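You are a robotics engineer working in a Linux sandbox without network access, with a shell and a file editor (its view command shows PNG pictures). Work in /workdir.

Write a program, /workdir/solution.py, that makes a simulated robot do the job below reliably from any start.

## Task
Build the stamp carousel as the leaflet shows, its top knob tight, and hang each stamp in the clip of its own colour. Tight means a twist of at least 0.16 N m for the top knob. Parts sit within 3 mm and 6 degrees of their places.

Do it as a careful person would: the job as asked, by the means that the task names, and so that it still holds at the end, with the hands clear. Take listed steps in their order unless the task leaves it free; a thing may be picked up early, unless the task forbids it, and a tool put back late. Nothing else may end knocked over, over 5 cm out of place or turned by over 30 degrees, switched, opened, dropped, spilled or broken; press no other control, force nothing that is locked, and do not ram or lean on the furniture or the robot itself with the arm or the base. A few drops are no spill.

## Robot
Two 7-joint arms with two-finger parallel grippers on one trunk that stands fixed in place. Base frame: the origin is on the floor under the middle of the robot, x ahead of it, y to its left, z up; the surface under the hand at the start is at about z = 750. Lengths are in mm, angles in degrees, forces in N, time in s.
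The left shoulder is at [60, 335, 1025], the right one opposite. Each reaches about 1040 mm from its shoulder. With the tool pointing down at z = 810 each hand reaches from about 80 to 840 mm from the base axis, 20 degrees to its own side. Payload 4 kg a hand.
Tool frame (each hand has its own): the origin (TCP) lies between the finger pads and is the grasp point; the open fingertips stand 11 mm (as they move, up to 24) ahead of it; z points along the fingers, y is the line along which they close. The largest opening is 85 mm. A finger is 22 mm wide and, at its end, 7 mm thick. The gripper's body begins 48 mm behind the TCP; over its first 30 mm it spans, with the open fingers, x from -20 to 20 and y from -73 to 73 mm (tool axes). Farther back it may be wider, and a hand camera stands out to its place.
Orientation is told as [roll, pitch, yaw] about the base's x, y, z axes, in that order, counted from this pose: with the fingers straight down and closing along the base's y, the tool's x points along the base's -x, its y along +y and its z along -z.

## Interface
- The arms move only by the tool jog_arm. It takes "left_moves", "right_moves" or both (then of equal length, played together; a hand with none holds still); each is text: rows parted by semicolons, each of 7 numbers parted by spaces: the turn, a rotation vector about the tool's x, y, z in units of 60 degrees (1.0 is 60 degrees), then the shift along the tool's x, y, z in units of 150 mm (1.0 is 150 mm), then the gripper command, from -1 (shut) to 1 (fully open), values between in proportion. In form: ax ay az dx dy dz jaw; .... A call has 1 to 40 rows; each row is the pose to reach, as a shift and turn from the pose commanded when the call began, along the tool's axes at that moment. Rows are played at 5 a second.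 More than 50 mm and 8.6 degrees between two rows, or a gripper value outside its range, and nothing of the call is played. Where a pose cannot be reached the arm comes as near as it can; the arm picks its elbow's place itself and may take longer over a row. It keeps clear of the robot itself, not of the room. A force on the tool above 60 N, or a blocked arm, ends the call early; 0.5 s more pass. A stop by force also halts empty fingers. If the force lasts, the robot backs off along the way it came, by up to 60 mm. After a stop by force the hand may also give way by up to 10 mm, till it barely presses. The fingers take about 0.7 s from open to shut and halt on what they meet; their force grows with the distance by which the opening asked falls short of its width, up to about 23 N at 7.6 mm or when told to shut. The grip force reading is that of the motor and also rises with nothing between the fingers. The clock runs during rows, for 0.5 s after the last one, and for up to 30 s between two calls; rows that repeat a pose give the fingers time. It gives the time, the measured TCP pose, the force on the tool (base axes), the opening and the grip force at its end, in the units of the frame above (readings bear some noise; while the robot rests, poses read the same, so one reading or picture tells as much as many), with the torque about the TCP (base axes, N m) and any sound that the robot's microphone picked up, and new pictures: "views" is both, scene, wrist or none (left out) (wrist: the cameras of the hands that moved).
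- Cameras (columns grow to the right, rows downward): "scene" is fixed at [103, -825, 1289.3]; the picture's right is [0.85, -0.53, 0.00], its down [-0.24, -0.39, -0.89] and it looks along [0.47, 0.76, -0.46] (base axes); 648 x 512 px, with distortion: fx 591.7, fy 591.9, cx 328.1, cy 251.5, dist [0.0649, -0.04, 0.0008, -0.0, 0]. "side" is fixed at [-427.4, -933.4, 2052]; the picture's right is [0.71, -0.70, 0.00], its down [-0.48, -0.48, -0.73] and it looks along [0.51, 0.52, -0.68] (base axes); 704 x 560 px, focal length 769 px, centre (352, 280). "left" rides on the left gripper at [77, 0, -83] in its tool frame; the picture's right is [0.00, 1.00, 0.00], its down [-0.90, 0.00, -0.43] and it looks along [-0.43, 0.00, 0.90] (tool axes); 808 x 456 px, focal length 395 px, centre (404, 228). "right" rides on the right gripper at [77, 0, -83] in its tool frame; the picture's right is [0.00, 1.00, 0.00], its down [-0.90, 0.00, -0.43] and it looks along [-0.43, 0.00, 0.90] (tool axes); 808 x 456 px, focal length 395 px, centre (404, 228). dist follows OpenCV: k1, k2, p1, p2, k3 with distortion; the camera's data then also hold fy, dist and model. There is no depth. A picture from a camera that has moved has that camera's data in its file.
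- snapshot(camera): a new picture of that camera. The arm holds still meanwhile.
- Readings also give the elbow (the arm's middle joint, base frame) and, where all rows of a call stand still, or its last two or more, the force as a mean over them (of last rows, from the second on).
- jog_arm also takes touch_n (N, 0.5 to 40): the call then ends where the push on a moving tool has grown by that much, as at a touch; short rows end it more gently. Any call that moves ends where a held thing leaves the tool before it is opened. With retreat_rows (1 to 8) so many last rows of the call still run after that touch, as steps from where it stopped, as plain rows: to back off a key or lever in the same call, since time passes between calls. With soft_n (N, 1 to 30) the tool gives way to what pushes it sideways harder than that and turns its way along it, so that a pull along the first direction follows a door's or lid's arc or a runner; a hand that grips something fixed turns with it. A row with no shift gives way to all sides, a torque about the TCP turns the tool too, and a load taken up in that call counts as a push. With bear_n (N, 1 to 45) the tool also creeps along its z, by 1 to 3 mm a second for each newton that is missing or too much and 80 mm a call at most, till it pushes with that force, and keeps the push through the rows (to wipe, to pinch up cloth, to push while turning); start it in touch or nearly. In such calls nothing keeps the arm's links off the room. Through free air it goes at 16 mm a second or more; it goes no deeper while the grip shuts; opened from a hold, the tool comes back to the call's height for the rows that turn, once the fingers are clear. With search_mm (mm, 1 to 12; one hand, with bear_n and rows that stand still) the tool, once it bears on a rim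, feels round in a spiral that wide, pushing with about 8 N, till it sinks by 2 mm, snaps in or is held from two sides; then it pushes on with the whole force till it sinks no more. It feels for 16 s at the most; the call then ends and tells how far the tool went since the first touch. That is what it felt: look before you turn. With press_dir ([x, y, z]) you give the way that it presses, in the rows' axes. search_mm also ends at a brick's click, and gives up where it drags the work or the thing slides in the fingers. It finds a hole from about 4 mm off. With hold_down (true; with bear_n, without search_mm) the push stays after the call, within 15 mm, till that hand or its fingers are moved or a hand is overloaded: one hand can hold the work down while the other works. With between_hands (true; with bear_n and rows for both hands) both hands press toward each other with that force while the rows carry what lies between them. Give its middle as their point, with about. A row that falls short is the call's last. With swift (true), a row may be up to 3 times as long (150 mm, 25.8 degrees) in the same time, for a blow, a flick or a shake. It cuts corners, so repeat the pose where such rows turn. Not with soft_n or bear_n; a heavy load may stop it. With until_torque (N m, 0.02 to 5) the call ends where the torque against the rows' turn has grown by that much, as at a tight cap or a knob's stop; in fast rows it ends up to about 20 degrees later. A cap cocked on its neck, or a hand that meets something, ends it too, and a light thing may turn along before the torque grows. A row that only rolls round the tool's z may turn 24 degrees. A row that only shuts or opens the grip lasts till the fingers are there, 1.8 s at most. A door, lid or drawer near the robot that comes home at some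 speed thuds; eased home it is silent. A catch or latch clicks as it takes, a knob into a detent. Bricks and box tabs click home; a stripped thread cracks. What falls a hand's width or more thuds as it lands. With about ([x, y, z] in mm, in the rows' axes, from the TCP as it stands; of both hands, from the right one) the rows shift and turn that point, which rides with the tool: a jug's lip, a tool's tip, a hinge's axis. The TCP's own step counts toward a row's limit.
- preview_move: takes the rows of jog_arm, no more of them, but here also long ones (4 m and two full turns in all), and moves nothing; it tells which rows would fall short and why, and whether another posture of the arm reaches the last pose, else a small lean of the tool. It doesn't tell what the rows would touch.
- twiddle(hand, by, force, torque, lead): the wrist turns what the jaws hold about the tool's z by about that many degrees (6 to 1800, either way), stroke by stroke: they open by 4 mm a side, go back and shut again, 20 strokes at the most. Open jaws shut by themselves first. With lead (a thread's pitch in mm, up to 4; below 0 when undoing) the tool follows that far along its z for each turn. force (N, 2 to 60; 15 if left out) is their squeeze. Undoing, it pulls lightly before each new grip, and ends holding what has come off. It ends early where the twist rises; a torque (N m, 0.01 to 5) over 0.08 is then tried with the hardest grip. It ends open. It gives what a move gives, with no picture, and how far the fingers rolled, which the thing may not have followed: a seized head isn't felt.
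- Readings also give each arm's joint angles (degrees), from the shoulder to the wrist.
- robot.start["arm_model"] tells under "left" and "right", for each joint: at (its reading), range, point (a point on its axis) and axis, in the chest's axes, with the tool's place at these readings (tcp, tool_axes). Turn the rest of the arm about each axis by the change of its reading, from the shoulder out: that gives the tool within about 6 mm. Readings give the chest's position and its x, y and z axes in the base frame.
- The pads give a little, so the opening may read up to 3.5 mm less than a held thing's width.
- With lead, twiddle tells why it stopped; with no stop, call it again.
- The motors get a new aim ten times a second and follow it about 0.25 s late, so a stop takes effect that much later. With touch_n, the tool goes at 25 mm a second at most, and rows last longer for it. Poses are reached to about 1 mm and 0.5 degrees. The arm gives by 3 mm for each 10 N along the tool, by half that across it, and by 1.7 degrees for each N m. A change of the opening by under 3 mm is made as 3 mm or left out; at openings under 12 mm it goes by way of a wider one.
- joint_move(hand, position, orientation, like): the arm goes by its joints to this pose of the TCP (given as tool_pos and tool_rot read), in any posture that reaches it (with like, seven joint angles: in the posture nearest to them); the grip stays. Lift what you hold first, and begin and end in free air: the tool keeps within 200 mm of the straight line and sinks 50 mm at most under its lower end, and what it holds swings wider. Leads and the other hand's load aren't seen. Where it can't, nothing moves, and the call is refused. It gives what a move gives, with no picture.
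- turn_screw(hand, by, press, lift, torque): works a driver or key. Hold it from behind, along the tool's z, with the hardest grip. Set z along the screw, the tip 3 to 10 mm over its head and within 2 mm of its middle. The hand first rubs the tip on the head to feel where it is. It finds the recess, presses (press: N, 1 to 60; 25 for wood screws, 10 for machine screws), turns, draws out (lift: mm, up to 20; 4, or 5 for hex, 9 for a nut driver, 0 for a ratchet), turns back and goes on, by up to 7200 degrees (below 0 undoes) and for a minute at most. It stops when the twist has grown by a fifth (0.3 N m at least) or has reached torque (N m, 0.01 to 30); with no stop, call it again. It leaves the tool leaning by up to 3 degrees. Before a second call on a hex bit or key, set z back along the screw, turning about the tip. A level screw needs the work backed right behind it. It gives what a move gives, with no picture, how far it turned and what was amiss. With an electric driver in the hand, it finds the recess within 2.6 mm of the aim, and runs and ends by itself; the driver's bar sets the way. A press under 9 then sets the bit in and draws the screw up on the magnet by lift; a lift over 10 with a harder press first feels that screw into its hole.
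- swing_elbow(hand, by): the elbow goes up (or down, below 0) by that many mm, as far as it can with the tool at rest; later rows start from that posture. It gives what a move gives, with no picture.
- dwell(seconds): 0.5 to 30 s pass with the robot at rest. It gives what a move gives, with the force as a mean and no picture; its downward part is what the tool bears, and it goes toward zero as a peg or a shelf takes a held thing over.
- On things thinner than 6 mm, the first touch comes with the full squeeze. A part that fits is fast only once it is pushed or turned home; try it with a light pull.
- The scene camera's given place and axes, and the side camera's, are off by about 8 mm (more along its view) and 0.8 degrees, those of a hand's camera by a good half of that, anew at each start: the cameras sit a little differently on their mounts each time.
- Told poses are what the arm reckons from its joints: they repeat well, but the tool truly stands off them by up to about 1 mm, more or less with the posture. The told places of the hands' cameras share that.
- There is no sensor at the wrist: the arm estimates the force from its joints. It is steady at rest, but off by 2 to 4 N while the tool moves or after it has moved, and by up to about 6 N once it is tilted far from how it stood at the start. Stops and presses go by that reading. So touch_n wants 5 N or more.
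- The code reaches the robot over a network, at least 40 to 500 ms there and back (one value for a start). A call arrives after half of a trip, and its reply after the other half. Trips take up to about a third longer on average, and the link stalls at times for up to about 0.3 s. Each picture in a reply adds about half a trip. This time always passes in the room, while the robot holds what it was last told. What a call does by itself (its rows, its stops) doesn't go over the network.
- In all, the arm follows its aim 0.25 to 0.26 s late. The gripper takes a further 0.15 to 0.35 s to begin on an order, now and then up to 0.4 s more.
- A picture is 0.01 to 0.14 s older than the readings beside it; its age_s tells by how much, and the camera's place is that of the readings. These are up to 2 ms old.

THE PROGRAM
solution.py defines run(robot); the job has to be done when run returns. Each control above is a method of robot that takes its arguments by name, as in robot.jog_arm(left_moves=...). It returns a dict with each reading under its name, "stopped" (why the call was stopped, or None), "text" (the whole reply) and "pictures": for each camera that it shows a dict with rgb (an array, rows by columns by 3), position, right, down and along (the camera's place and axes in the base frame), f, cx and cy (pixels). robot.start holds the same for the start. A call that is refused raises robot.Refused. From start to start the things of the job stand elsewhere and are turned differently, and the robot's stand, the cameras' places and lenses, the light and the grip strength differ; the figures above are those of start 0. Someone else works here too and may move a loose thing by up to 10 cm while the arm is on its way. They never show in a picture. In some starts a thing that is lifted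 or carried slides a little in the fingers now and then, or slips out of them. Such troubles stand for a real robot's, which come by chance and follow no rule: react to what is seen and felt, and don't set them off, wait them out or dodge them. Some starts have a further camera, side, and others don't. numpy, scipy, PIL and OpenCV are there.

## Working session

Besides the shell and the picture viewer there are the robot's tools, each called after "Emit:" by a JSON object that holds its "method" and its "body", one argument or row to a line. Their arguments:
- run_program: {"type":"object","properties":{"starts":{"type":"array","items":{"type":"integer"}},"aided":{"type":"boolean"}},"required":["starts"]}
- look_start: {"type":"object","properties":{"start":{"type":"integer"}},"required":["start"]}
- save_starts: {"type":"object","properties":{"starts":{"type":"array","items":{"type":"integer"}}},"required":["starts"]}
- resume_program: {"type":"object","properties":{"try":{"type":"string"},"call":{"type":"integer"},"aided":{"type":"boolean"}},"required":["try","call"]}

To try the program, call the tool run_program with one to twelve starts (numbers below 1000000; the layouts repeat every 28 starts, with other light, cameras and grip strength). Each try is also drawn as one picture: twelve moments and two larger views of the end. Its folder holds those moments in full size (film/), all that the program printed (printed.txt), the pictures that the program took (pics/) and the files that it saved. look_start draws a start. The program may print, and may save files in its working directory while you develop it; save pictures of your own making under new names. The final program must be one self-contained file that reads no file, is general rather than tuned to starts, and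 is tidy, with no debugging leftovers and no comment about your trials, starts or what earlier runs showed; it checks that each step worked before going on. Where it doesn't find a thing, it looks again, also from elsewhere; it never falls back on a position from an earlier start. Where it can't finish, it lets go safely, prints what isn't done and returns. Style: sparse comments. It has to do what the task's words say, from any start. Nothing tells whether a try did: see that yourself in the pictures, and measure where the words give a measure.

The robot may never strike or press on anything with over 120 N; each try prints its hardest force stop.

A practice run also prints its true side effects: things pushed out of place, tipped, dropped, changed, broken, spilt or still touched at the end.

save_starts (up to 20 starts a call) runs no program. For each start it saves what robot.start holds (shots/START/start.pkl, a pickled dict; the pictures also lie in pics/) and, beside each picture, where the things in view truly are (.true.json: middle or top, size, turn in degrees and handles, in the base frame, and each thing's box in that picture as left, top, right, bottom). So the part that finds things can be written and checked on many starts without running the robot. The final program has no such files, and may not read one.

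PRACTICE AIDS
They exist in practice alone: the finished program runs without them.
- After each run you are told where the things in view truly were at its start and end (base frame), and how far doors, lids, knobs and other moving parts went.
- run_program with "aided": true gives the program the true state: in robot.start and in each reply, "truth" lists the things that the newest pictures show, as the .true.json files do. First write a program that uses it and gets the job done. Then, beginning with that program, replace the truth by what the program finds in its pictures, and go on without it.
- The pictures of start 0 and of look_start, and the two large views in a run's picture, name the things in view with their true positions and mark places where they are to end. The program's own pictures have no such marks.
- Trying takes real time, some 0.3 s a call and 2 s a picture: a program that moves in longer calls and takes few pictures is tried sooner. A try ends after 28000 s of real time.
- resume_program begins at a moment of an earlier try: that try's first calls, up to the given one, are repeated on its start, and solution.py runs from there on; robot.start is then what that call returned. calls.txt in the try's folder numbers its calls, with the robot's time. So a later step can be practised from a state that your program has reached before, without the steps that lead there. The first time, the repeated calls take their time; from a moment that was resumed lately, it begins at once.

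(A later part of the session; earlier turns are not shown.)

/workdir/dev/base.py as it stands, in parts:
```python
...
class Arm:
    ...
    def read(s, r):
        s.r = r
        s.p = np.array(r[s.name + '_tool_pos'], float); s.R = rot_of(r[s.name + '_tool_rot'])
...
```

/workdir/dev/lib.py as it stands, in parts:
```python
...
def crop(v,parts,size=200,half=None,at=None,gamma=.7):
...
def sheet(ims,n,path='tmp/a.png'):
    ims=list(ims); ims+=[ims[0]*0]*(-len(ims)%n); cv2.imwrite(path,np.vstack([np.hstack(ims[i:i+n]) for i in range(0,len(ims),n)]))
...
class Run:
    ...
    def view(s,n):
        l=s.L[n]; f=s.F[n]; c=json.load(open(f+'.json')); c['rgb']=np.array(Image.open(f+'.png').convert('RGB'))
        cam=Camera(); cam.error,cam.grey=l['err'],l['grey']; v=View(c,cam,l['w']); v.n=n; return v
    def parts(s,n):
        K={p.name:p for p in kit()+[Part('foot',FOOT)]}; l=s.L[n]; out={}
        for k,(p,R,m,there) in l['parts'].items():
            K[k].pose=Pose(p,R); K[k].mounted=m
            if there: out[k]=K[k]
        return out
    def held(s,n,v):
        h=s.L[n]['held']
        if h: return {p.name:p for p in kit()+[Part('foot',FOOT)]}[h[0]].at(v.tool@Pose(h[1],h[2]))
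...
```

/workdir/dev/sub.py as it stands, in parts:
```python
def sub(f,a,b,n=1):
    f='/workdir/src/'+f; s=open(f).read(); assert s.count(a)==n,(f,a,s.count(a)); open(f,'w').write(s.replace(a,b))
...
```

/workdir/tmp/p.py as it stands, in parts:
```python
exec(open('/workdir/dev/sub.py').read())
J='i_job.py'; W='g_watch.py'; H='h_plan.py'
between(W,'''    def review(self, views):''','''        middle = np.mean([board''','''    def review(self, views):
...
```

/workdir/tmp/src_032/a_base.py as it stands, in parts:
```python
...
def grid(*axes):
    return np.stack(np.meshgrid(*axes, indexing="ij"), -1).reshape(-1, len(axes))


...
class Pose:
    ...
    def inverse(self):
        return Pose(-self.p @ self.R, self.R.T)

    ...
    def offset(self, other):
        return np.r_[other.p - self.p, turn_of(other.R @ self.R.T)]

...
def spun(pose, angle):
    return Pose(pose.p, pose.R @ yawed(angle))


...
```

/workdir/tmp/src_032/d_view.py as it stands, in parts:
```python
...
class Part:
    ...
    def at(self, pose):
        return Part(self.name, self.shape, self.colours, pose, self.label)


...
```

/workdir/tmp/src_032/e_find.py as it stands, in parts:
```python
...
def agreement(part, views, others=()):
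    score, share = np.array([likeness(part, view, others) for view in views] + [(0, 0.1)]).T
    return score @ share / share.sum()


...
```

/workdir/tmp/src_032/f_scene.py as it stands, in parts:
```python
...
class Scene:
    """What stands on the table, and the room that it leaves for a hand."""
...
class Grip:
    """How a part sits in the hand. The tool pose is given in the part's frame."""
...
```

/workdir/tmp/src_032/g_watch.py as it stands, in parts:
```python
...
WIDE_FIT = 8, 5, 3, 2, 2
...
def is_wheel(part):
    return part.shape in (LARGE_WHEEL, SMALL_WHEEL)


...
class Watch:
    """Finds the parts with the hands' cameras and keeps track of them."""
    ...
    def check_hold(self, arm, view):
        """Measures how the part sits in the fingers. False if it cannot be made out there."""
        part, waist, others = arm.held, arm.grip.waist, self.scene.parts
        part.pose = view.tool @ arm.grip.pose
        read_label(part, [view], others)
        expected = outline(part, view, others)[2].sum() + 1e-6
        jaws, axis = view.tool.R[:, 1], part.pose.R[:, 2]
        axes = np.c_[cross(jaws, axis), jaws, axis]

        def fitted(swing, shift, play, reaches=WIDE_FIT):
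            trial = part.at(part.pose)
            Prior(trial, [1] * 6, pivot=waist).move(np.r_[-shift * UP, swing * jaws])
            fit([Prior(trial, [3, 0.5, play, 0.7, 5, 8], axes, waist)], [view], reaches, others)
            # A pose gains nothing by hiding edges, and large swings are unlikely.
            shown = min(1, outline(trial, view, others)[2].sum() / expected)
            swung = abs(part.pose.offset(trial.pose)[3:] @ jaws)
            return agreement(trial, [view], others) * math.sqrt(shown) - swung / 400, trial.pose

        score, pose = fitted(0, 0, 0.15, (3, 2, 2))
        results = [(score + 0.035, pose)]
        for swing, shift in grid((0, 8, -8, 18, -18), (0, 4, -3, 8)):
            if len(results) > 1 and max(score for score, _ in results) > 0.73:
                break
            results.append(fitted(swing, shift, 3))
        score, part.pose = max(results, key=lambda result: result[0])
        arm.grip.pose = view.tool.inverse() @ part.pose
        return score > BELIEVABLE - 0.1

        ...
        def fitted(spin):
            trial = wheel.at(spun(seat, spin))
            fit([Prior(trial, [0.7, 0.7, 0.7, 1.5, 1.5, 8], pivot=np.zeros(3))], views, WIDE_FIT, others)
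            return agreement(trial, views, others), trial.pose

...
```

View /workdir/runs/034_start74/fits0.png

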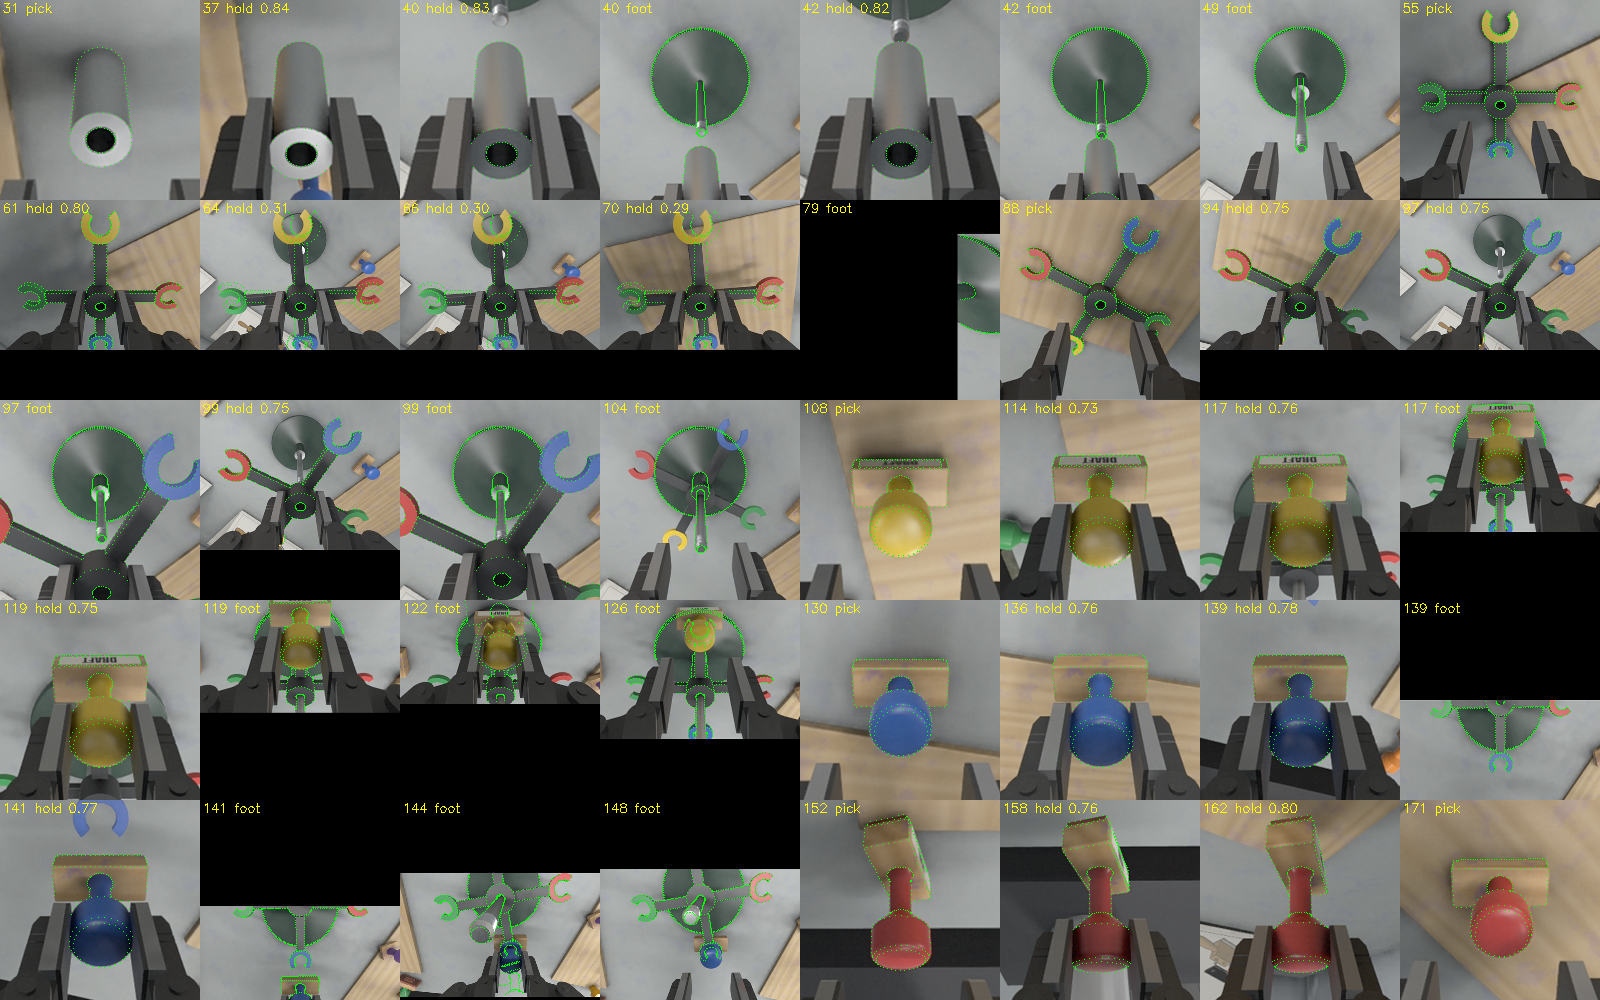

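```bash
cd /workdir; cat > tmp/e.py <<'EOF'
exec(open('dev/sub.py').read())
sub('g_watch.py','''        def fitted(swing, shift, play, reaches=WIDE_FIT):
            trial = part.at(part.pose)
''','''        def fitted(swing, shift, spin, play=3, reaches=WIDE_FIT):
            trial = part.at(spun(part.pose, spin))
''')
sub('g_watch.py','''        score, pose = fitted(0, 0, 0.15, (3, 2, 2))
        results = [(score + 0.035, pose)]
        for swing, shift in grid((0, 8, -8, 18, -18), (0, 4, -3, 8)):
            if len(results) > 1 and max(score for score, _ in results) > 0.73:
                break
            results.append(fitted(swing, shift, 3))
''','''        score, pose = fitted(0, 0, 0, 0.15, (3, 2, 2))
        results = [(score + 0.035, pose)]
        turns = grid((0, 6, -6), (0, 4), (4, -4, 8, -8, 13, -13)) if is_wheel(part) and score < 0.6 else ()
        for start in *grid((0, 8, -8, 18, -18), (0, 4, -3, 8), [0]), *turns:
            if len(results) > 1 and max(score for score, _ in results) > 0.73:
                break
            results.append(fitted(*start))
''')
EOF
python tmp/e.py; cat > dev/t_hold2.py <<'EOF'
exec(open('/workdir/dev/lib.py').read())
import types
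R=Run(sys.argv[1]); ims=[]
for n in map(int,sys.argv[2:]):
    v=R.view(n); h=R.L[n]['held']; part=R.held(n,v); W=Watch.__new__(Watch); W.scene=Scene(); W.scene.parts=list(R.parts(n).values())
    g=Grip(Pose(h[1],h[2]).inverse(),h[3],h[4]); arm=types.SimpleNamespace(held=part,grip=g); P=g.pose; t=time.time()
    print(n,W.check_hold(arm,v),agreement(part,[v]),P.offset(g.pose),'%.1fs'%(time.time()-t)); ims.append(crop(v,[part],400))
sheet(ims,4)
EOF
export OMP_NUM_THREADS=1 OPENBLAS_NUM_THREADS=1; python dev/t_hold2.py 034_start74 61 64 66 70
```

```text
61 True 0.8034634816574859 [ 0.11  0.01  0.29  0.13 -0.09  0.1 ] 0.1s
64 True 0.8016629676683488 [-0.05 -0.02 -0.77 -0.08 -0.02 -5.01] 1.2s
66 True 0.8075794414506582 [ 0.56  0.04 -0.71 -0.12  0.15 -5.66] 1.2s
70 True 0.7686863978687494 [ 0.49  0.05 -0.64 -0.    0.04 -5.67] 1.2s
```

```bash
cd /workdir; cat src/c_chain.py src/e_find.py; sed -n 1,60p src/f_scene.py
```

```text
class Chain:
    """Kinematics of one arm."""

    def __init__(self, model, chest):
        self.zero = np.array(model["at"], float)
        self.low, self.high = np.array(model["range"], float).T
        self.axes = unit(np.array(model["axis"]) @ chest.R.T)
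        self.points = chest(model["point"])
        self.tool = chest @ Pose(model["tcp"], np.array(model["tool_axes"]).T)
        self.skew = np.array([cross(np.eye(3), a) for a in self.axes])
        self.skew2 = self.skew @ self.skew
        self.shoulder, self.wrist = self.points[1], self.tool.local(self.points[5])

    def forward(self, q):
        """Tool pose, Jacobian and joint places."""
        a = np.radians(q - self.zero)[:, None, None]
        turns = np.eye(3) + np.sin(a) * self.skew + (1 - np.cos(a)) * self.skew2
        shifts = self.points - (turns @ self.points[..., None])[..., 0]
        R, t = np.empty((8, 3, 3)), np.zeros((8, 3))
        R[0] = np.eye(3)
        for k in range(7):
            t[k + 1] = t[k] + R[k] @ shifts[k]
            R[k + 1] = R[k] @ turns[k]
        axes = (R[:7] @ self.axes[..., None])[..., 0]
        joints = (R[:7] @ self.points[..., None])[..., 0] + t[:7]
        tool = Pose(t[7], R[7]) @ self.tool
        return tool, np.vstack([cross(axes, tool.p - joints).T * math.pi / 180, axes.T]), joints

    def follow(self, q, goal):
        """Least-motion inverse kinematics, as the robot does it for rows."""
        q = q.copy()
        for _ in range(6):
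            tool, J, _ = self.forward(q)
            error = np.r_[goal.p - tool.p, np.degrees(cv2.Rodrigues(goal.R @ tool.R.T)[0][:, 0])]
            if abs(error).max() < 0.2:
                return q
            step = J.T @ np.linalg.solve(J @ J.T + 1e-4 * np.eye(6), error)
            q += step
        return None

    def margin(self, q):
        """Degrees left to the nearest joint stop."""
        return min((q - self.low).min(), (self.high - q).min())

    def postures(self, goal, swivels):
        """Joint angles that reach the pose, for each swivel and either bend of the wrist."""
        wrist, found = goal(self.wrist), []
        for swivel in swivels:
            q = np.array([0, 35, swivel, 90, 0, 0, 0.0])
            for _ in range(14):
                tool, J, joints = self.forward(q)
                error = wrist - joints[5]
                if abs(error).max() < 0.5:
                    break
                K = cross(J[3:].T, joints[5] - joints)[[0, 1, 3]].T * math.pi / 180
                step = K.T @ np.linalg.solve(K @ K.T + 1e-3 * np.eye(3), error)
                q[[0, 1, 3]] += step * min(1, 35 / abs(step).max())
            else:
                continue
            z, aim, roll, pitch = tool.R[:, 2], goal.R[:, 2], J[3:, 4], J[3:, 5]
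            way = cross(pitch, z)
            q[4] = math.degrees(math.atan2(cross(roll, way) @ aim, way @ aim))
            q[5] = math.degrees(math.acos(np.clip(z @ aim, -1, 1)))
            tool, J, _ = self.forward(q)
            q[6] = turn_of(goal.R @ tool.R.T) @ J[3:, 6]
            for option in (wrap(q), wrap(q * [1, 1, 1, 1, 1, -1, 1] + [0, 0, 0, 0, 180, 0, 180])):
                if self.margin(option) > 2:
                    found.append(option)
        return found


class Plan:
    """Pictures laid flat on a level plane over the table, 2 mm a cell."""

    cell = 2.0

    def __init__(self, views, front=100, back=880):
        self.views, self.corner = views, np.array([front, -720.0])
        self.cells = round((back - front) / self.cell), 700

    def layers(self, images, height):
        ends = np.float32([[0, 0], [9, 0], [9, 9], [0, 9]])
        for view, image in zip(self.views, images):
            below = (view.eye.p[:2] - self.corner) / self.cell + ends
            pixels = view.eye.local(np.c_[self.corner + self.cell * below, np.full(4, height)])
            frame = np.array([[view.focal, 0, view.middle[0]], [0, view.focal, view.middle[1]], [0, 0, 1]])
            H = np.linalg.lstsq(np.c_[below[:, ::-1], np.ones(4)], pixels @ frame.T, rcond=None)[0].T
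            flat, seen = (cv2.warpPerspective(m, H, self.cells[::-1], flags=cv2.INTER_LINEAR | cv2.WARP_INVERSE_MAP)
                          for m in (image, view.free))
            depth = np.add.outer(H[2, 1] * np.arange(self.cells[0]), H[2, 0] * np.arange(self.cells[1])) + H[2, 2]
            yield flat.astype(np.float32), (seen * (depth > 40) * np.clip((620 - depth) / 250, 0, 1)).astype(np.float32)

    def vote(self, layers):
        total, count = 0, 0.35
        for flat, seen in layers:
            total, count = total + flat * seen, count + seen
        return total / count

    def paint(self, name, height):
        return self.vote(self.layers([view.paint(name) for view in self.views], height)) / 255

    def brightness(self, height):
        return self.layers([view.image[..., 1] for view in self.views], height)

    def dark_spots(self, height, radius, ring):
        """High where a dark disc has a brighter ring all round it."""
        n = round(ring / self.cell)
        kernel = (abs(np.hypot(*np.mgrid[-n:n + 1, -n:n + 1]) - ring / self.cell) < 0.5).astype(np.uint8)
        layers = []
        for flat, seen in self.brightness(height):
            middle = cv2.GaussianBlur(flat, (0, 0), radius / self.cell / 2)
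            like = np.clip(1 - (middle + 8) / (cv2.erode(flat, kernel) + 8), 0, 0.6)
            layers.append((like, cv2.erode(seen, kernel)))
        return self.vote(layers)

    def blur(self, image, width):
        return cv2.GaussianBlur(image, (0, 0), width / self.cell)

    def index(self, points):
        cell = np.clip(np.rint((points[..., :2] - self.corner) / self.cell), 0, np.array(self.cells) - 1).astype(int)
        return cell[..., 0], cell[..., 1]

    def places(self):
        return self.corner + self.cell * np.moveaxis(np.indices(self.cells), 0, -1)

    def peaks(self, stack, count, apart, least):
        """The best cells of a stack of maps: value, layer and place."""
        stack, places, found = np.array(stack), self.places(), []
        best, layer = stack.max(0), stack.argmax(0)
        for _ in range(count):
            i = np.unravel_index(best.argmax(), best.shape)
            if best[i] < least:
                break
            found.append((best[i], layer[i], places[i]))
            best[np.linalg.norm(places - places[i], axis=-1) < apart] = -9
        return found


def balance_colours(views):
    spots = grid(np.arange(300, 640, 6.0), np.arange(-420, 420, 6.0), [TABLE])
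    colours = np.vstack([view.pick(view.image, view.pixels(spots[view.shows(spots)])) for view in views]) + 1
    tint, grey = colours / colours.mean(1, keepdims=True), np.ones(3)
    for spread in (0.16, 0.08, 0.04):
        plain = (abs(tint - grey).max(1) < spread) & (colours.mean(1) > 50)
        grey = np.median(tint[plain], 0)
    views[0].camera.grey = (grey * np.median(colours[plain])).astype(np.float32)
    for view in views:
        view.maps = {key: m for key, m in view.maps.items() if key == "edges"}


def best_views(point, views, count):
    seen = [view for view in views if view.shows(point + 12 * CORNERS).mean() > 0.6]
    return sorted(seen, key=lambda view: np.linalg.norm(view.eye.p - point))[:count]


def paint_groups(part):
    """The part's colours, each with its weight and its points. Wood tells little, since the boards are of wood too."""
    names = {str(k): colour for k, colour in enumerate(part.colours)} | {"wood": "wood", "black": "black"}
    groups = [(colour, np.flatnonzero(part.shape.paints == key)) for key, colour in names.items()]
    return [(colour, 0.3 if colour == "wood" else 1, i) for colour, i in groups if len(i)]


def gleam(sleeve, view):
    """How clearly a bright streak runs along the sleeve from end to end and no farther, 0 to 1."""
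    angles = np.radians(heading(sleeve.pose.local(view.eye.p)) + np.arange(-60, 61, 8))
    lines = 9 * np.c_[np.cos(angles), np.sin(angles), 0 * angles][:, None] + np.outer((-4, 3, 14, 26, 38, 49, 56), UP)
    light = np.log(view.pick(view.image, view.pixels(sleeve.pose(lines))).min(-1) + 25)
    measures = (light[4:-4], np.median(light)), (light[4:-4] - np.maximum(light[:-8], light[8:]), 0)
    streaks = [m[:, 1:-1].min(1) - np.maximum(m[:, ::6].max(1), floor) for m, floor in measures]
    return np.clip(np.concatenate(streaks).max() / 0.25, 0, 1)


def likeness(part, view, others=()):
    """How well the view bears out the part's pose, 0 to 1, and how much of the part it can see."""
    points, tangents, weight, share = outline(part, view, others)
    if share < 0.1:
        return 0.0, 0.0
    points = part.pose(points)
    uv, normal, strength = view.edges(points, tangents @ part.pose.R.T, 3)
    miss = ((view.pixels(points) - uv) * normal).sum(1) / max(1, 200 / view.eye.local(part.centre)[2])
    scores = [np.average(np.sqrt(strength) * np.exp(-0.5 * miss ** 2), weights=weight)]
    shape, eye, tints = part.shape, part.pose.local(view.eye.p), []
    if shape is TUBE:
        scores[0] += 0.4 * max(0, gleam(part, view) - scores[0])
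    for colour, worth, i in paint_groups(part):
        i = i[(shape.normals[i] * unit(eye - shape.skin[i])).sum(1) > 0.3]
        i = i[::len(i) // 60 + 1]
        points = part.pose(shape.skin[i])
        points = points[unhidden(points, view, [part] + in_front(part, view, others))]
        if len(points) > 3:
            tints.append((like_paint(view.colours(points), colour, 0.35).mean(), worth))
    if tints:
        scores.append(np.average([t for t, _ in tints], weights=[w for _, w in tints]))
    return float(np.prod(scores) ** (1 / len(scores))), share


def agreement(part, views, others=()):
    score, share = np.array([likeness(part, view, others) for view in views] + [(0, 0.1)]).T
    return score @ share / share.sum()


def rough_scores(part, places, turns, views, edges):
    """Quick scores of many poses at once, by colours or by edges."""
    shape, total = part.shape, 0
    for view in views:
        eye = np.einsum("nij,ni->nj", turns, view.eye.p - places)
        ray = unit(eye - shape.centre)

        def placed(points):
            return places[:, None] + points @ turns.transpose(0, 2, 1)

        if edges:
            i = np.random.default_rng(0).permutation(len(shape.points))[:700]
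            a, b = ray @ shape.face1[i].T, ray @ shape.face2[i].T
            pose, j = np.nonzero(np.where(shape.sharp[i], np.maximum(a, b) > 0, abs(a + b) < 0.25))
            R, i = turns[pose], i[j]
            points = places[pose] + np.einsum("nij,nj->ni", R, shape.points[i])
            uv, normal = view.normals(points, np.einsum("nij,nj->ni", R, shape.tangents[i]))
            like = view.contrast(uv, normal) * view.pick(view.free, uv)
            total += np.bincount(pose, like * shape.length[i], len(places)) / np.bincount(pose, shape.length[i], len(places))
        groups = [(colour, i) for colour, worth, i in paint_groups(part) if worth == 1]
        for colour, i in groups:
            i = np.random.default_rng(0).permutation(i)[:120 // len(groups)]
            facing = np.clip(ray @ shape.normals[i].T, 0.01, 0.5)
            like = view.pick(view.paint(colour), view.pixels(placed(shape.skin[i]))) / 255
            total += (like * facing).sum(1) / facing.sum(1) / len(groups)
    return total


def lowest(shape, turns):
    return (turns[:, 2] @ shape.cloud[::3].T).min(1)


def search(part, anchor, spots, turns, views, scene):
    """Tries the part with its anchor at each spot and in each turn. Gives the best score and pose."""
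    flat = (abs(turns[:, 2, 2]) > 0.9999).all() or (abs(turns[:, 2, 2]) < 1e-4).all()
    tilt = 0.1 if flat else 10
    low = np.tile(lowest(part.shape, turns), len(spots))
    places = (spots[:, None] - turns @ anchor).reshape(-1, 3)
    turns = np.tile(turns, (len(spots), 1, 1))
    keep = np.flatnonzero((abs(places[:, 2] + low - TABLE - 6) < 12) | (places[:, 2] + low > LARGE_ARMS - 1))
    if len(keep) > 700 and part.colours:
        keep = keep[np.argsort(-rough_scores(part, places[keep], turns[keep], views[:3], False))[:700]]
    if len(keep):
        keep = keep[np.argsort(-rough_scores(part, places[keep], turns[keep], views[:4], True))]
    tried, results = [], [(0.0, None)]
    for k in keep:
        trial = part.at(Pose(places[k], turns[k]))
        if all(difference(trial, pose) > 4 for pose in tried):
            tried.append(trial.pose)
            fit([Prior(trial, [5, 5, 4, tilt, tilt, 10])], views, (5, 4), scene.parts)
            read_label(trial, views, scene.parts)
            fit([Prior(trial, [5, 5, 4, tilt, tilt, 10])], views, (3, 2), scene.parts)
            if scene.clearance(trial) < -1.5:
                trial.pose += -scene.clearance(trial) * UP
                fit([Prior(trial, [5, 5, 0.1, tilt, tilt, 10])], views, (5, 3, 2), scene.parts)
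            height = scene.clearance(trial)
            score = agreement(trial, views, scene.parts) - 0.03 * max(0, -2 - height)
            results.append((score + 0.04 * (flat and abs(height) < 2), trial.pose))
            if len(tried) == 3:
                break
    return max(results, key=lambda result: result[0])


def difference(part, pose):
    """How far the part's surface stands out of its shape at another pose."""
    return part.shape.gap(pose.local(part.pose(part.shape.cloud[::9]))).max()


def attitudes(leans, spins, step=12):
    """Turns whose axis leans by those angles, all round, with each of the spins about it."""
    turns = []
    for angle in leans:
        ways = max(1, round(360 * math.sin(math.radians(angle)) / step))
        turns += [turn(angle * toward(360 * k / ways)) @ yawed(spin + 360 * k / ways) for k in range(ways) for spin in spins]
    return np.array(turns)


def around(place, heights, reach=3.0):
    return np.r_[place, 0] + grid((-reach, 0, reach), (-reach, 0, reach), heights)


def stamp_guesses(part, plan):
    shape = part.shape
    anchor = UP * (shape.head + shape.height) / 2
    half = 180 if shape is LARGE_STAMP else 90
    standing = [attitudes((0,), range(0, half, 6)), attitudes((10, 18), range(0, half, 12), 7)]
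    lying = [attitudes((76, 88, 100), range(0, half, 45), 8), attitudes((32, 46, 60, 112, 180), range(0, half, 30), 14)]
    filled = [cv2.morphologyEx(view.paint(part.colours[0]), cv2.MORPH_CLOSE, disc(9)) for view in plan.views]
    peaks = []
    for heights, families in ((np.array([12, 20, 28]), lying), (anchor[2] + np.array([0, 4, 8]), standing)):
        heights = heights + TABLE
        votes = [plan.blur(plan.vote(plan.layers(filled, height)) / 255, 7) for height in heights]
        peaks += [(vote, heights[k], place, families) for vote, k, place in plan.peaks(votes, 3, 20, 0.2)]
    for _, height, place, families in sorted(peaks, key=lambda peak: -peak[0]):
        yield anchor, around(place, height + np.array([-3, 2]), 2.5), families


def disc(radius):
    return cv2.getStructuringElement(cv2.MORPH_ELLIPSE, (2 * radius + 1,) * 2)


def knob_guesses(part, plan):
    heights = TABLE + np.array([8, 15, 22, 30])
    votes = [plan.blur(plan.paint(part.colours[0], height), 7) for height in heights]
    families = [attitudes((0,), (0,)), attitudes((55, 70, 85), (0,), 15), attitudes((15, 165, 180), (0,), 15)]
    for _, _, place in plan.peaks(votes, 4, 30, 0.25):
        yield part.shape.centre, around(place, TABLE + np.array([14.5, 18.5, 22.5])), families


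def wheel_guesses(part, plan):
    """Places where the four colours stand in their order, either way up."""
    headings, steps, peaks = np.arange(0, 360, 8), np.arange(-7.5, 8, 2.5), []
    for height in (12, 26):
        clips = [np.minimum(plan.blur(plan.paint(colour, TABLE + height), 7), 0.2) for colour in part.colours]
        for way_up in np.eye(3), turn([180, 0, 0]):
            arms = np.array([way_up @ toward(90 * k) for k in range(4)]) * (part.shape.reach - 3) / plan.cell
            shifts = [np.rint(-arms @ yawed(angle).T).astype(int)[:, :2] for angle in headings]
            votes = [sum(np.roll(clip, shift, (0, 1)) for clip, shift in zip(clips, four)) for four in shifts]
            peaks += [(vote, headings[k], place, way_up) for vote, k, place in plan.peaks(votes, 2, 30, 0.25)]
    for _, angle, place, way_up in sorted(peaks, key=lambda peak: -peak[0])[:4]:
        level = attitudes((0,), angle + np.arange(-8, 9, 4)) @ way_up
        tilted = [np.vstack([turn(tilt * toward(a)) @ level[::2] for a in range(0, 360, 30)]) for tilt in (7, 15, 25)]
        yield part.shape.centre, np.r_[place, TABLE] + grid(steps, steps, (8.5, 16.5, 24.5, 32.5)), [level] + tilted


def sleeve_guesses(part, plan):
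    for floors, count in ((TABLE, TABLE + BOARD), 4), ((LARGE_ARMS,), 1):
        heights = np.array(floors) + SLEEVE
        for _, k, place in plan.peaks([plan.dark_spots(height, 3, 6.6) for height in heights], count, 15, 0.15):
            yield UP * SLEEVE, around(place, heights[k:k + 1], 1.2), [attitudes((0,), (0,)), attitudes((10,), (0,))]
    # A lying sleeve shows a bright streak between darker flanks.
    u, v = np.mgrid[-14:15, -14:15] * plan.cell
    headings, streaks = np.arange(0, 180, 10), []
    layers = list(plan.brightness(TABLE + 17))
    covered = plan.vote((1, seen) for _, seen in layers)
    light = np.log(plan.vote(layers) / (covered + 1e-3) + 40)
    steel = (1 - plan.blur(plan.paint("wood", TABLE + 17), 3)) * cv2.erode(covered, disc(8))
    steel *= np.clip(1 - 3 * plan.blur(plan.paint("cloth", TABLE + 17), 15), 0, 1)
    for angle in headings:
        c, s, _ = toward(angle)
        strips = [np.exp(-0.5 * ((v * c - u * s - off) / 2) ** 2) * (abs(u * c + v * s) < 22) for off in (-8, 0, 8)]
        left, middle, right = (cv2.filter2D(light, -1, strip / strip.sum()) for strip in strips)
        streaks.append((middle - np.maximum(left, right)) * steel)
    for _, k, place in plan.peaks(streaks, 6, 25, 0.06):
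        spots = np.r_[place, TABLE] + grid(np.arange(-7.5, 8, 1.5), np.arange(-4.5, 5, 1.5), [8.7]) @ yawed(headings[k]).T
        for rise, slopes in (0, (90,)), (BOARD, (90,)), (BOARD / 2, (80, 100)):
            turns = [yawed(headings[k] + a) @ turn([0, slope, 0]) for a in range(-6, 7, 3) for slope in slopes]
            yield part.shape.centre, spots + rise * UP, [np.array(turns)]


def find_foot(views):
    plan = Plan(views)
    layers = []
    for flat, seen in plan.brightness(TABLE + 9):
        def mean(inner, outer):
            r = np.hypot(*np.mgrid[-38:39, -38:39]) * plan.cell
            kernel = np.float32((r >= inner) & (r < outer))
            share = cv2.filter2D(seen, -1, kernel / kernel.sum())
            return cv2.filter2D(np.log(flat + 10) * seen, -1, kernel / kernel.sum()) / (share + 1e-3), share
        (middle, a), (ring, b) = mean(40, 58), mean(62, 74)
        layers.append((ring - middle, a * b * (np.minimum(a, b) > 0.3)))
    results = [(0.0, None)]
    for _, _, place in plan.peaks([plan.vote(layers)], 4, 60, 0.1):
        foot = Part("foot", FOOT, (), Pose([*place, TABLE]))
        fit([Prior(foot, [8, 8, 1, 0.1, 0.1, 0.1])], views, (8, 5, 3, 2))
        results.append((agreement(foot, views), foot.pose))
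    return max(results, key=lambda result: result[0])


def find_boards(views):
    plan = Plan(views)
    wood = np.minimum(plan.paint("wood", TABLE + BOARD), 0.6)
    headings, votes = np.arange(-30, 31, 3), []
    u, v = np.mgrid[-90:91, -90:91] * plan.cell
    for angle in headings:
        c, s, _ = toward(angle)
        kernel = np.float32((abs(u * c + v * s) < 135) & (abs(v * c - u * s) < 105))
        votes.append(cv2.filter2D(wood, -1, kernel / kernel.sum()))
    return [Part("board", PLANK, (), Pose([*place, TABLE], yawed(headings[k])))
            for _, k, place in plan.peaks(votes, 2, 230, 0.3)]


GUESSES = {LARGE_STAMP: stamp_guesses, SMALL_STAMP: stamp_guesses, KNOB: knob_guesses, TUBE: sleeve_guesses,
           LARGE_WHEEL: wheel_guesses, SMALL_WHEEL: wheel_guesses}


def find(part, views, scene):
    """Looks for a loose part in the views, last of all along the leaflets. Gives the best score and pose."""
    best = 0.0, None
    plans = Plan(views, scene.front, scene.back + 30), Plan(views, scene.back - 20, scene.back + 140)
    for anchor, spots, families in (guess for plan in plans for guess in GUESSES[part.shape](part, plan)):
        spot = spots.mean(0)
        near = best_views(spot, views, 5)
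        if not near or any(other.shape.gap(other.pose.local(spot)) < 2 for other in scene.parts):
            continue
        for turns in families:
            score, pose = search(part, anchor, spots, turns, near, scene)
            # The leaflets' pictures can mislead, and a single view cannot tell how far off a thing is.
            score -= 0.07 * (spot[0] > scene.back + 30)
            if score > best[0] and not overlaps(part.at(pose), scene.parts):
                if sum(sorted(outline(part.at(pose), view, scene.parts)[3] for view in near)[:-1]) < 0.35:
                    score = min(score, 0.45)
                best = (score, pose) if score > best[0] else best
        if best[0] > 0.64:
            break
    return best


def overlaps(part, others):
    inner = part.pose(part.shape.skin - 2 * part.shape.normals)[::3]
    return any((other.shape.gap(other.pose.local(inner)) < -0.5).mean() > 0.04
               or np.linalg.norm(other.centre - part.centre) < 12 for other in others
               if np.linalg.norm(other.centre - part.centre) < other.shape.radius + part.shape.radius)


def read_label(stamp, views, others):
    """Turns a large stamp's pose so that its label, pale with dark print, is on the -y side."""
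    spots = grid(np.arange(-16, 17, 2.0), [10.2], (7.5, 9.5, 11.5))
    for view in views if stamp.shape is LARGE_STAMP else ():
        ray = stamp.pose.local(view.eye.p)
        face = stamp.pose(spots * (1, np.sign(ray[1]), 1))
        face = face[unhidden(face, view, [stamp] + in_front(stamp, view, others))]
        if len(face) > 25:
            _, saturation, value = view.colours(face).T
            signs = (0.38 - np.median(saturation)) / 0.1, (np.log(value + 0.05).std() - 0.14) / 0.08
            stamp.label -= np.clip(800 * ray[1] / (ray @ ray), -2, 2) ** 3 * np.clip(signs, -1, 1).sum()
    stamp.label = np.clip(stamp.label, -20, 20)
    if stamp.label < 0:
        stamp.pose, stamp.label = spun(stamp.pose, 180), -stamp.label


LARGE_COLOURS, SMALL_COLOURS = ("red", "yellow", "green", "blue"), ("pink", "orange", "teal", "purple")


def kit():
    return ([Part("large wheel", LARGE_WHEEL, LARGE_COLOURS), Part("small wheel", SMALL_WHEEL, SMALL_COLOURS)]
            + [Part(colour + " stamp", LARGE_STAMP, (colour,)) for colour in LARGE_COLOURS]
            + [Part(colour + " stamp", SMALL_STAMP, (colour,)) for colour in SMALL_COLOURS]
            + [Part("knob", KNOB, ("brass",)), Part("first sleeve", TUBE), Part("second sleeve", TUBE)])


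CARRY = TABLE + np.array([92, 135, 205, 260])
PITCH, TWIST = 1.0, 0.26


class Scene:
    """What stands on the table, and the room that it leaves for a hand."""

    def __init__(self):
        self.parts, self.boards, self.cloth = [], [], np.zeros((0, 3))
        self.front, self.back, self.leaflets, self.wall = -math.inf, math.inf, math.inf, math.inf

    def set_boards(self, boards):
        """The hands stay over the work area: the leaflets lean behind it, and a wall stands at its left."""
        self.boards = boards
        middle = np.mean([board.pose.p for board in boards], 0)
        self.front, self.back, self.wall = middle[0] - 265, middle[0] + 215, middle[1] + 545
        self.leaflets = self.back

    def add(self, part):
        """A part that has rolled far back shows how much room there is before the leaflets."""
        self.parts.append(part)
        x, _, z = part.cloud().T
        self.leaflets = max(self.leaflets, (x - 0.75 * (z - TABLE)).max() + 12)

    def besides(self, *parts):
        return [part for part in self.parts if part not in parts]

    def fixed_gap(self, points):
        x, y, z = (points - TABLE * UP).T
        gaps = z, self.wall - y, np.maximum((self.leaflets - x) * 0.8 + z * 0.6, z - 275)
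        return min(np.min(gaps), *(PLANK.gap(board.pose.local(points)).min() for board in self.boards), 30)

    def hand_room(self, tool, opening, things):
        centre, half = hand_boxes(opening)
        half = half + np.array([0, 0, 2, 3] * 2 + [3] * 7)[:, None]
        room = self.fixed_gap(tool((centre[:, None] + half[:, None] * CORNERS).reshape(-1, 3)))
        clouds = [(tool.local(self.cloth), np.arange(len(centre)))] if tool.p[2] < TABLE + 100 else []
        for thing in things + self.boards:
            near = np.flatnonzero(box_gap(tool.local(thing.centre), centre, half) < thing.shape.radius + room)
            if len(near):
                points = thing.shape.points if thing.shape is PLANK else thing.shape.cloud
                clouds.append(((tool.inverse() @ thing.pose)(points), near))
        for points, near in clouds:
            for k in near:
                close = points[abs(points[:, 2] - centre[k, 2]) < half[k, 2] + room]
                room = min(room, box_gap(close, centre[k], half[k]).min(initial=room))
        return room

    def part_room(self, part, things):
        points, room = part.pose(part.shape.cloud[::3]), 30
        for thing in things:
            if np.linalg.norm(thing.centre - part.centre) < thing.shape.radius + part.shape.radius + room:
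                room = min(room, thing.shape.gap(thing.pose.local(points)).min())
        return room

    def clearance(self, part):
        """How far the part floats over the table, the boards or the foot; below 0 where it is sunk into them."""
        points = part.cloud()
```

```bash
cd /workdir; tail -32 src/h_plan.py; cat dev/build.sh dev/end.py; python -m pyflakes --version 2>&1 | head -1
```

```text
            way = start.path(start + (ends[k] - part.centre), 10)
            if all(self.scene.hand_room(grip.tool(pose), grip.width, others) > 1
                   and self.scene.part_room(part.at(pose), others + boards + self.scene.boards) > -1 for pose in [start] + way):
                tools, pick = [grip.tool(start), grip.tool(way[-1])], self.pick_route(arm, part, grip)
                if arm.trace(arm.joints if arm.held else pick.posture, tools + [backed(tools[1], 45)])[1] < math.inf:
                    return Route(arm, tools[0], None, tools[1], (165 - rooms[k]) / 8)
        return None

    def in_the_way(self, site):
        """Loose parts that would hinder the foot on its way to that site, or the work there."""
        found = []
        for part in self.loose():
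            points = part.cloud()[::9]
            needed = 70 if part.name in ("first sleeve", "large wheel") else 112
            needed += 30 * (lean(part.pose.R) > 45)
            path = off_line(points, self.foot.pose.p, site).min() if across(site - self.foot.pose.p) > 1 else math.inf
            if off_line(points, site, site).min() < needed or path < 70:
                found.append(part)
        return found

    def choose_site(self):
        """Where to build: both arms must reach all round the spindle."""
        here = self.foot.pose.p
        places = [place for place in grid(np.arange(400, 620, 15.0), np.arange(-120, 121, 15.0), [here[2]])
                  if self.scene.floor(place, 70) == TABLE]

        def cost(place):
            far = max(across(place - arm.chain.shoulder) for arm in self.arms)
            moving = 0 if place is here else 5 + across(place - here) / 100 + max(0, far - 530) / 40
            return moving + 3 * len(self.in_the_way(place)) + max(0, far - REACH)

        self.site = min([here] + places, key=cost)
#!/bin/bash
cd /workdir; cat src/[a-y]_*.py "$@" > solution.py; python -c "compile(open('solution.py').read(),'s','exec')"
# rows: start | foot xy | sleeve xyz | large xyz yaw | red yellow green blue (xyz yaw) | sleeve xyz | small xyz yaw | pink orange teal purple | knob xyz
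import sys, numpy as np
w=lambda a,p:(a+p/2)%p-p/2
for l in sys.stdin:
    if not l.strip(): continue
    s,*g=[np.array(x.split(),float) for x in l.split('|')]
    f,s1,L,ls,s2,S,ss,k=g
    off=[np.linalg.norm(a[:3]-[*f,z]) for a,z in ((s1,794),(L,828.5),(s2,863),(S,897.5),(k,920.5))]
    d=[];t=[]
    for W,st,r,z,per in (L,ls,64,814,180),(S,ss,40,887,90):
        for i,p in enumerate(st.reshape(4,4)):
            a=W[3]+90*i; d.append(np.linalg.norm(p[:3]-[*(W[:2]+r*np.array([np.cos(np.radians(a)),np.sin(np.radians(a))])),z])); t.append(abs(w(p[3]-a-90,per)))
    print(int(s[0]),'stack off %.1f mm, stamps off %.1f mm, turn %.0f deg, wheels apart %.0f deg'%(max(off),max(d),max(t),w(S[3]-L[3],360)))
python3.13: No module named pyflakes
```

```bash
cd /workdir; cat > tmp/e.py <<'EOF'
exec(open('dev/sub.py').read())
sub('g_watch.py','''for start in *grid((0, 8, -8, 18, -18), (0, 4, -3, 8), [0]), *turns:''','''for start in [*grid((0, 8, -8, 18, -18), (0, 4, -3, 8), [0]), *turns]:''')
EOF
python tmp/e.py; dev/build.sh; cp -r src tmp/src_035; export OMP_NUM_THREADS=1 OPENBLAS_NUM_THREADS=1; timeout 550 python dev/dry.py 3 19 2>&1 | cut -c1-200; grep -n "open(\|log(\|pickle\|truth" solution.py; awk 'length>130' solution.py | wc -l; python - <<'EOF'
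import ast,re
s=open('/workdir/solution.py').read(); t=ast.parse(s)
names=[n.name for n in ast.walk(t) if isinstance(n,(ast.FunctionDef,ast.ClassDef))]
names+=[x.id for n in t.body if isinstance(n,ast.Assign) for tg in n.targets for x in ast.walk(tg) if isinstance(x,ast.Name)]
print([n for n in set(names) if len(re.findall(r'\b'+n+r'\b',s))<2 and not n.startswith('__')])
EOF
```

```text
3 13s calls 276 [461.  21.] [461.  21.] [] | blues/l L87 t-90 c0, secos/l L91 t-45 c0, firss/r t0 c0, largw/l L6 t0 c0, grees/l t0 c0, red s/l t0 c3, yells/l t0 c0, blues/l L90 t58 c0, blues/l t0 c0, 
19 11s calls 259 [490.  48.] [490.  48.] [] | red s/l L88 t45 c0, firss/l t0 c0, largw/l t0 c0, red s/l t0 c0, blues/l t0 c0, yells/l t0 c1, grees/l L87 t-125 c1, grees/l L90 t45 c0, grees/l t0 c0, se
724:    light = np.log(view.pick(view.image, view.pixels(sleeve.pose(lines))).min(-1) + 25)
894:    light = np.log(plan.vote(layers) / (covered + 1e-3) + 40)
917:            return cv2.filter2D(np.log(flat + 10) * seen, -1, kernel / kernel.sum()) / (share + 1e-3), share
983:            signs = (0.38 - np.median(saturation)) / 0.1, (np.log(value + 0.05).std() - 0.14) / 0.08
0
['run']
```

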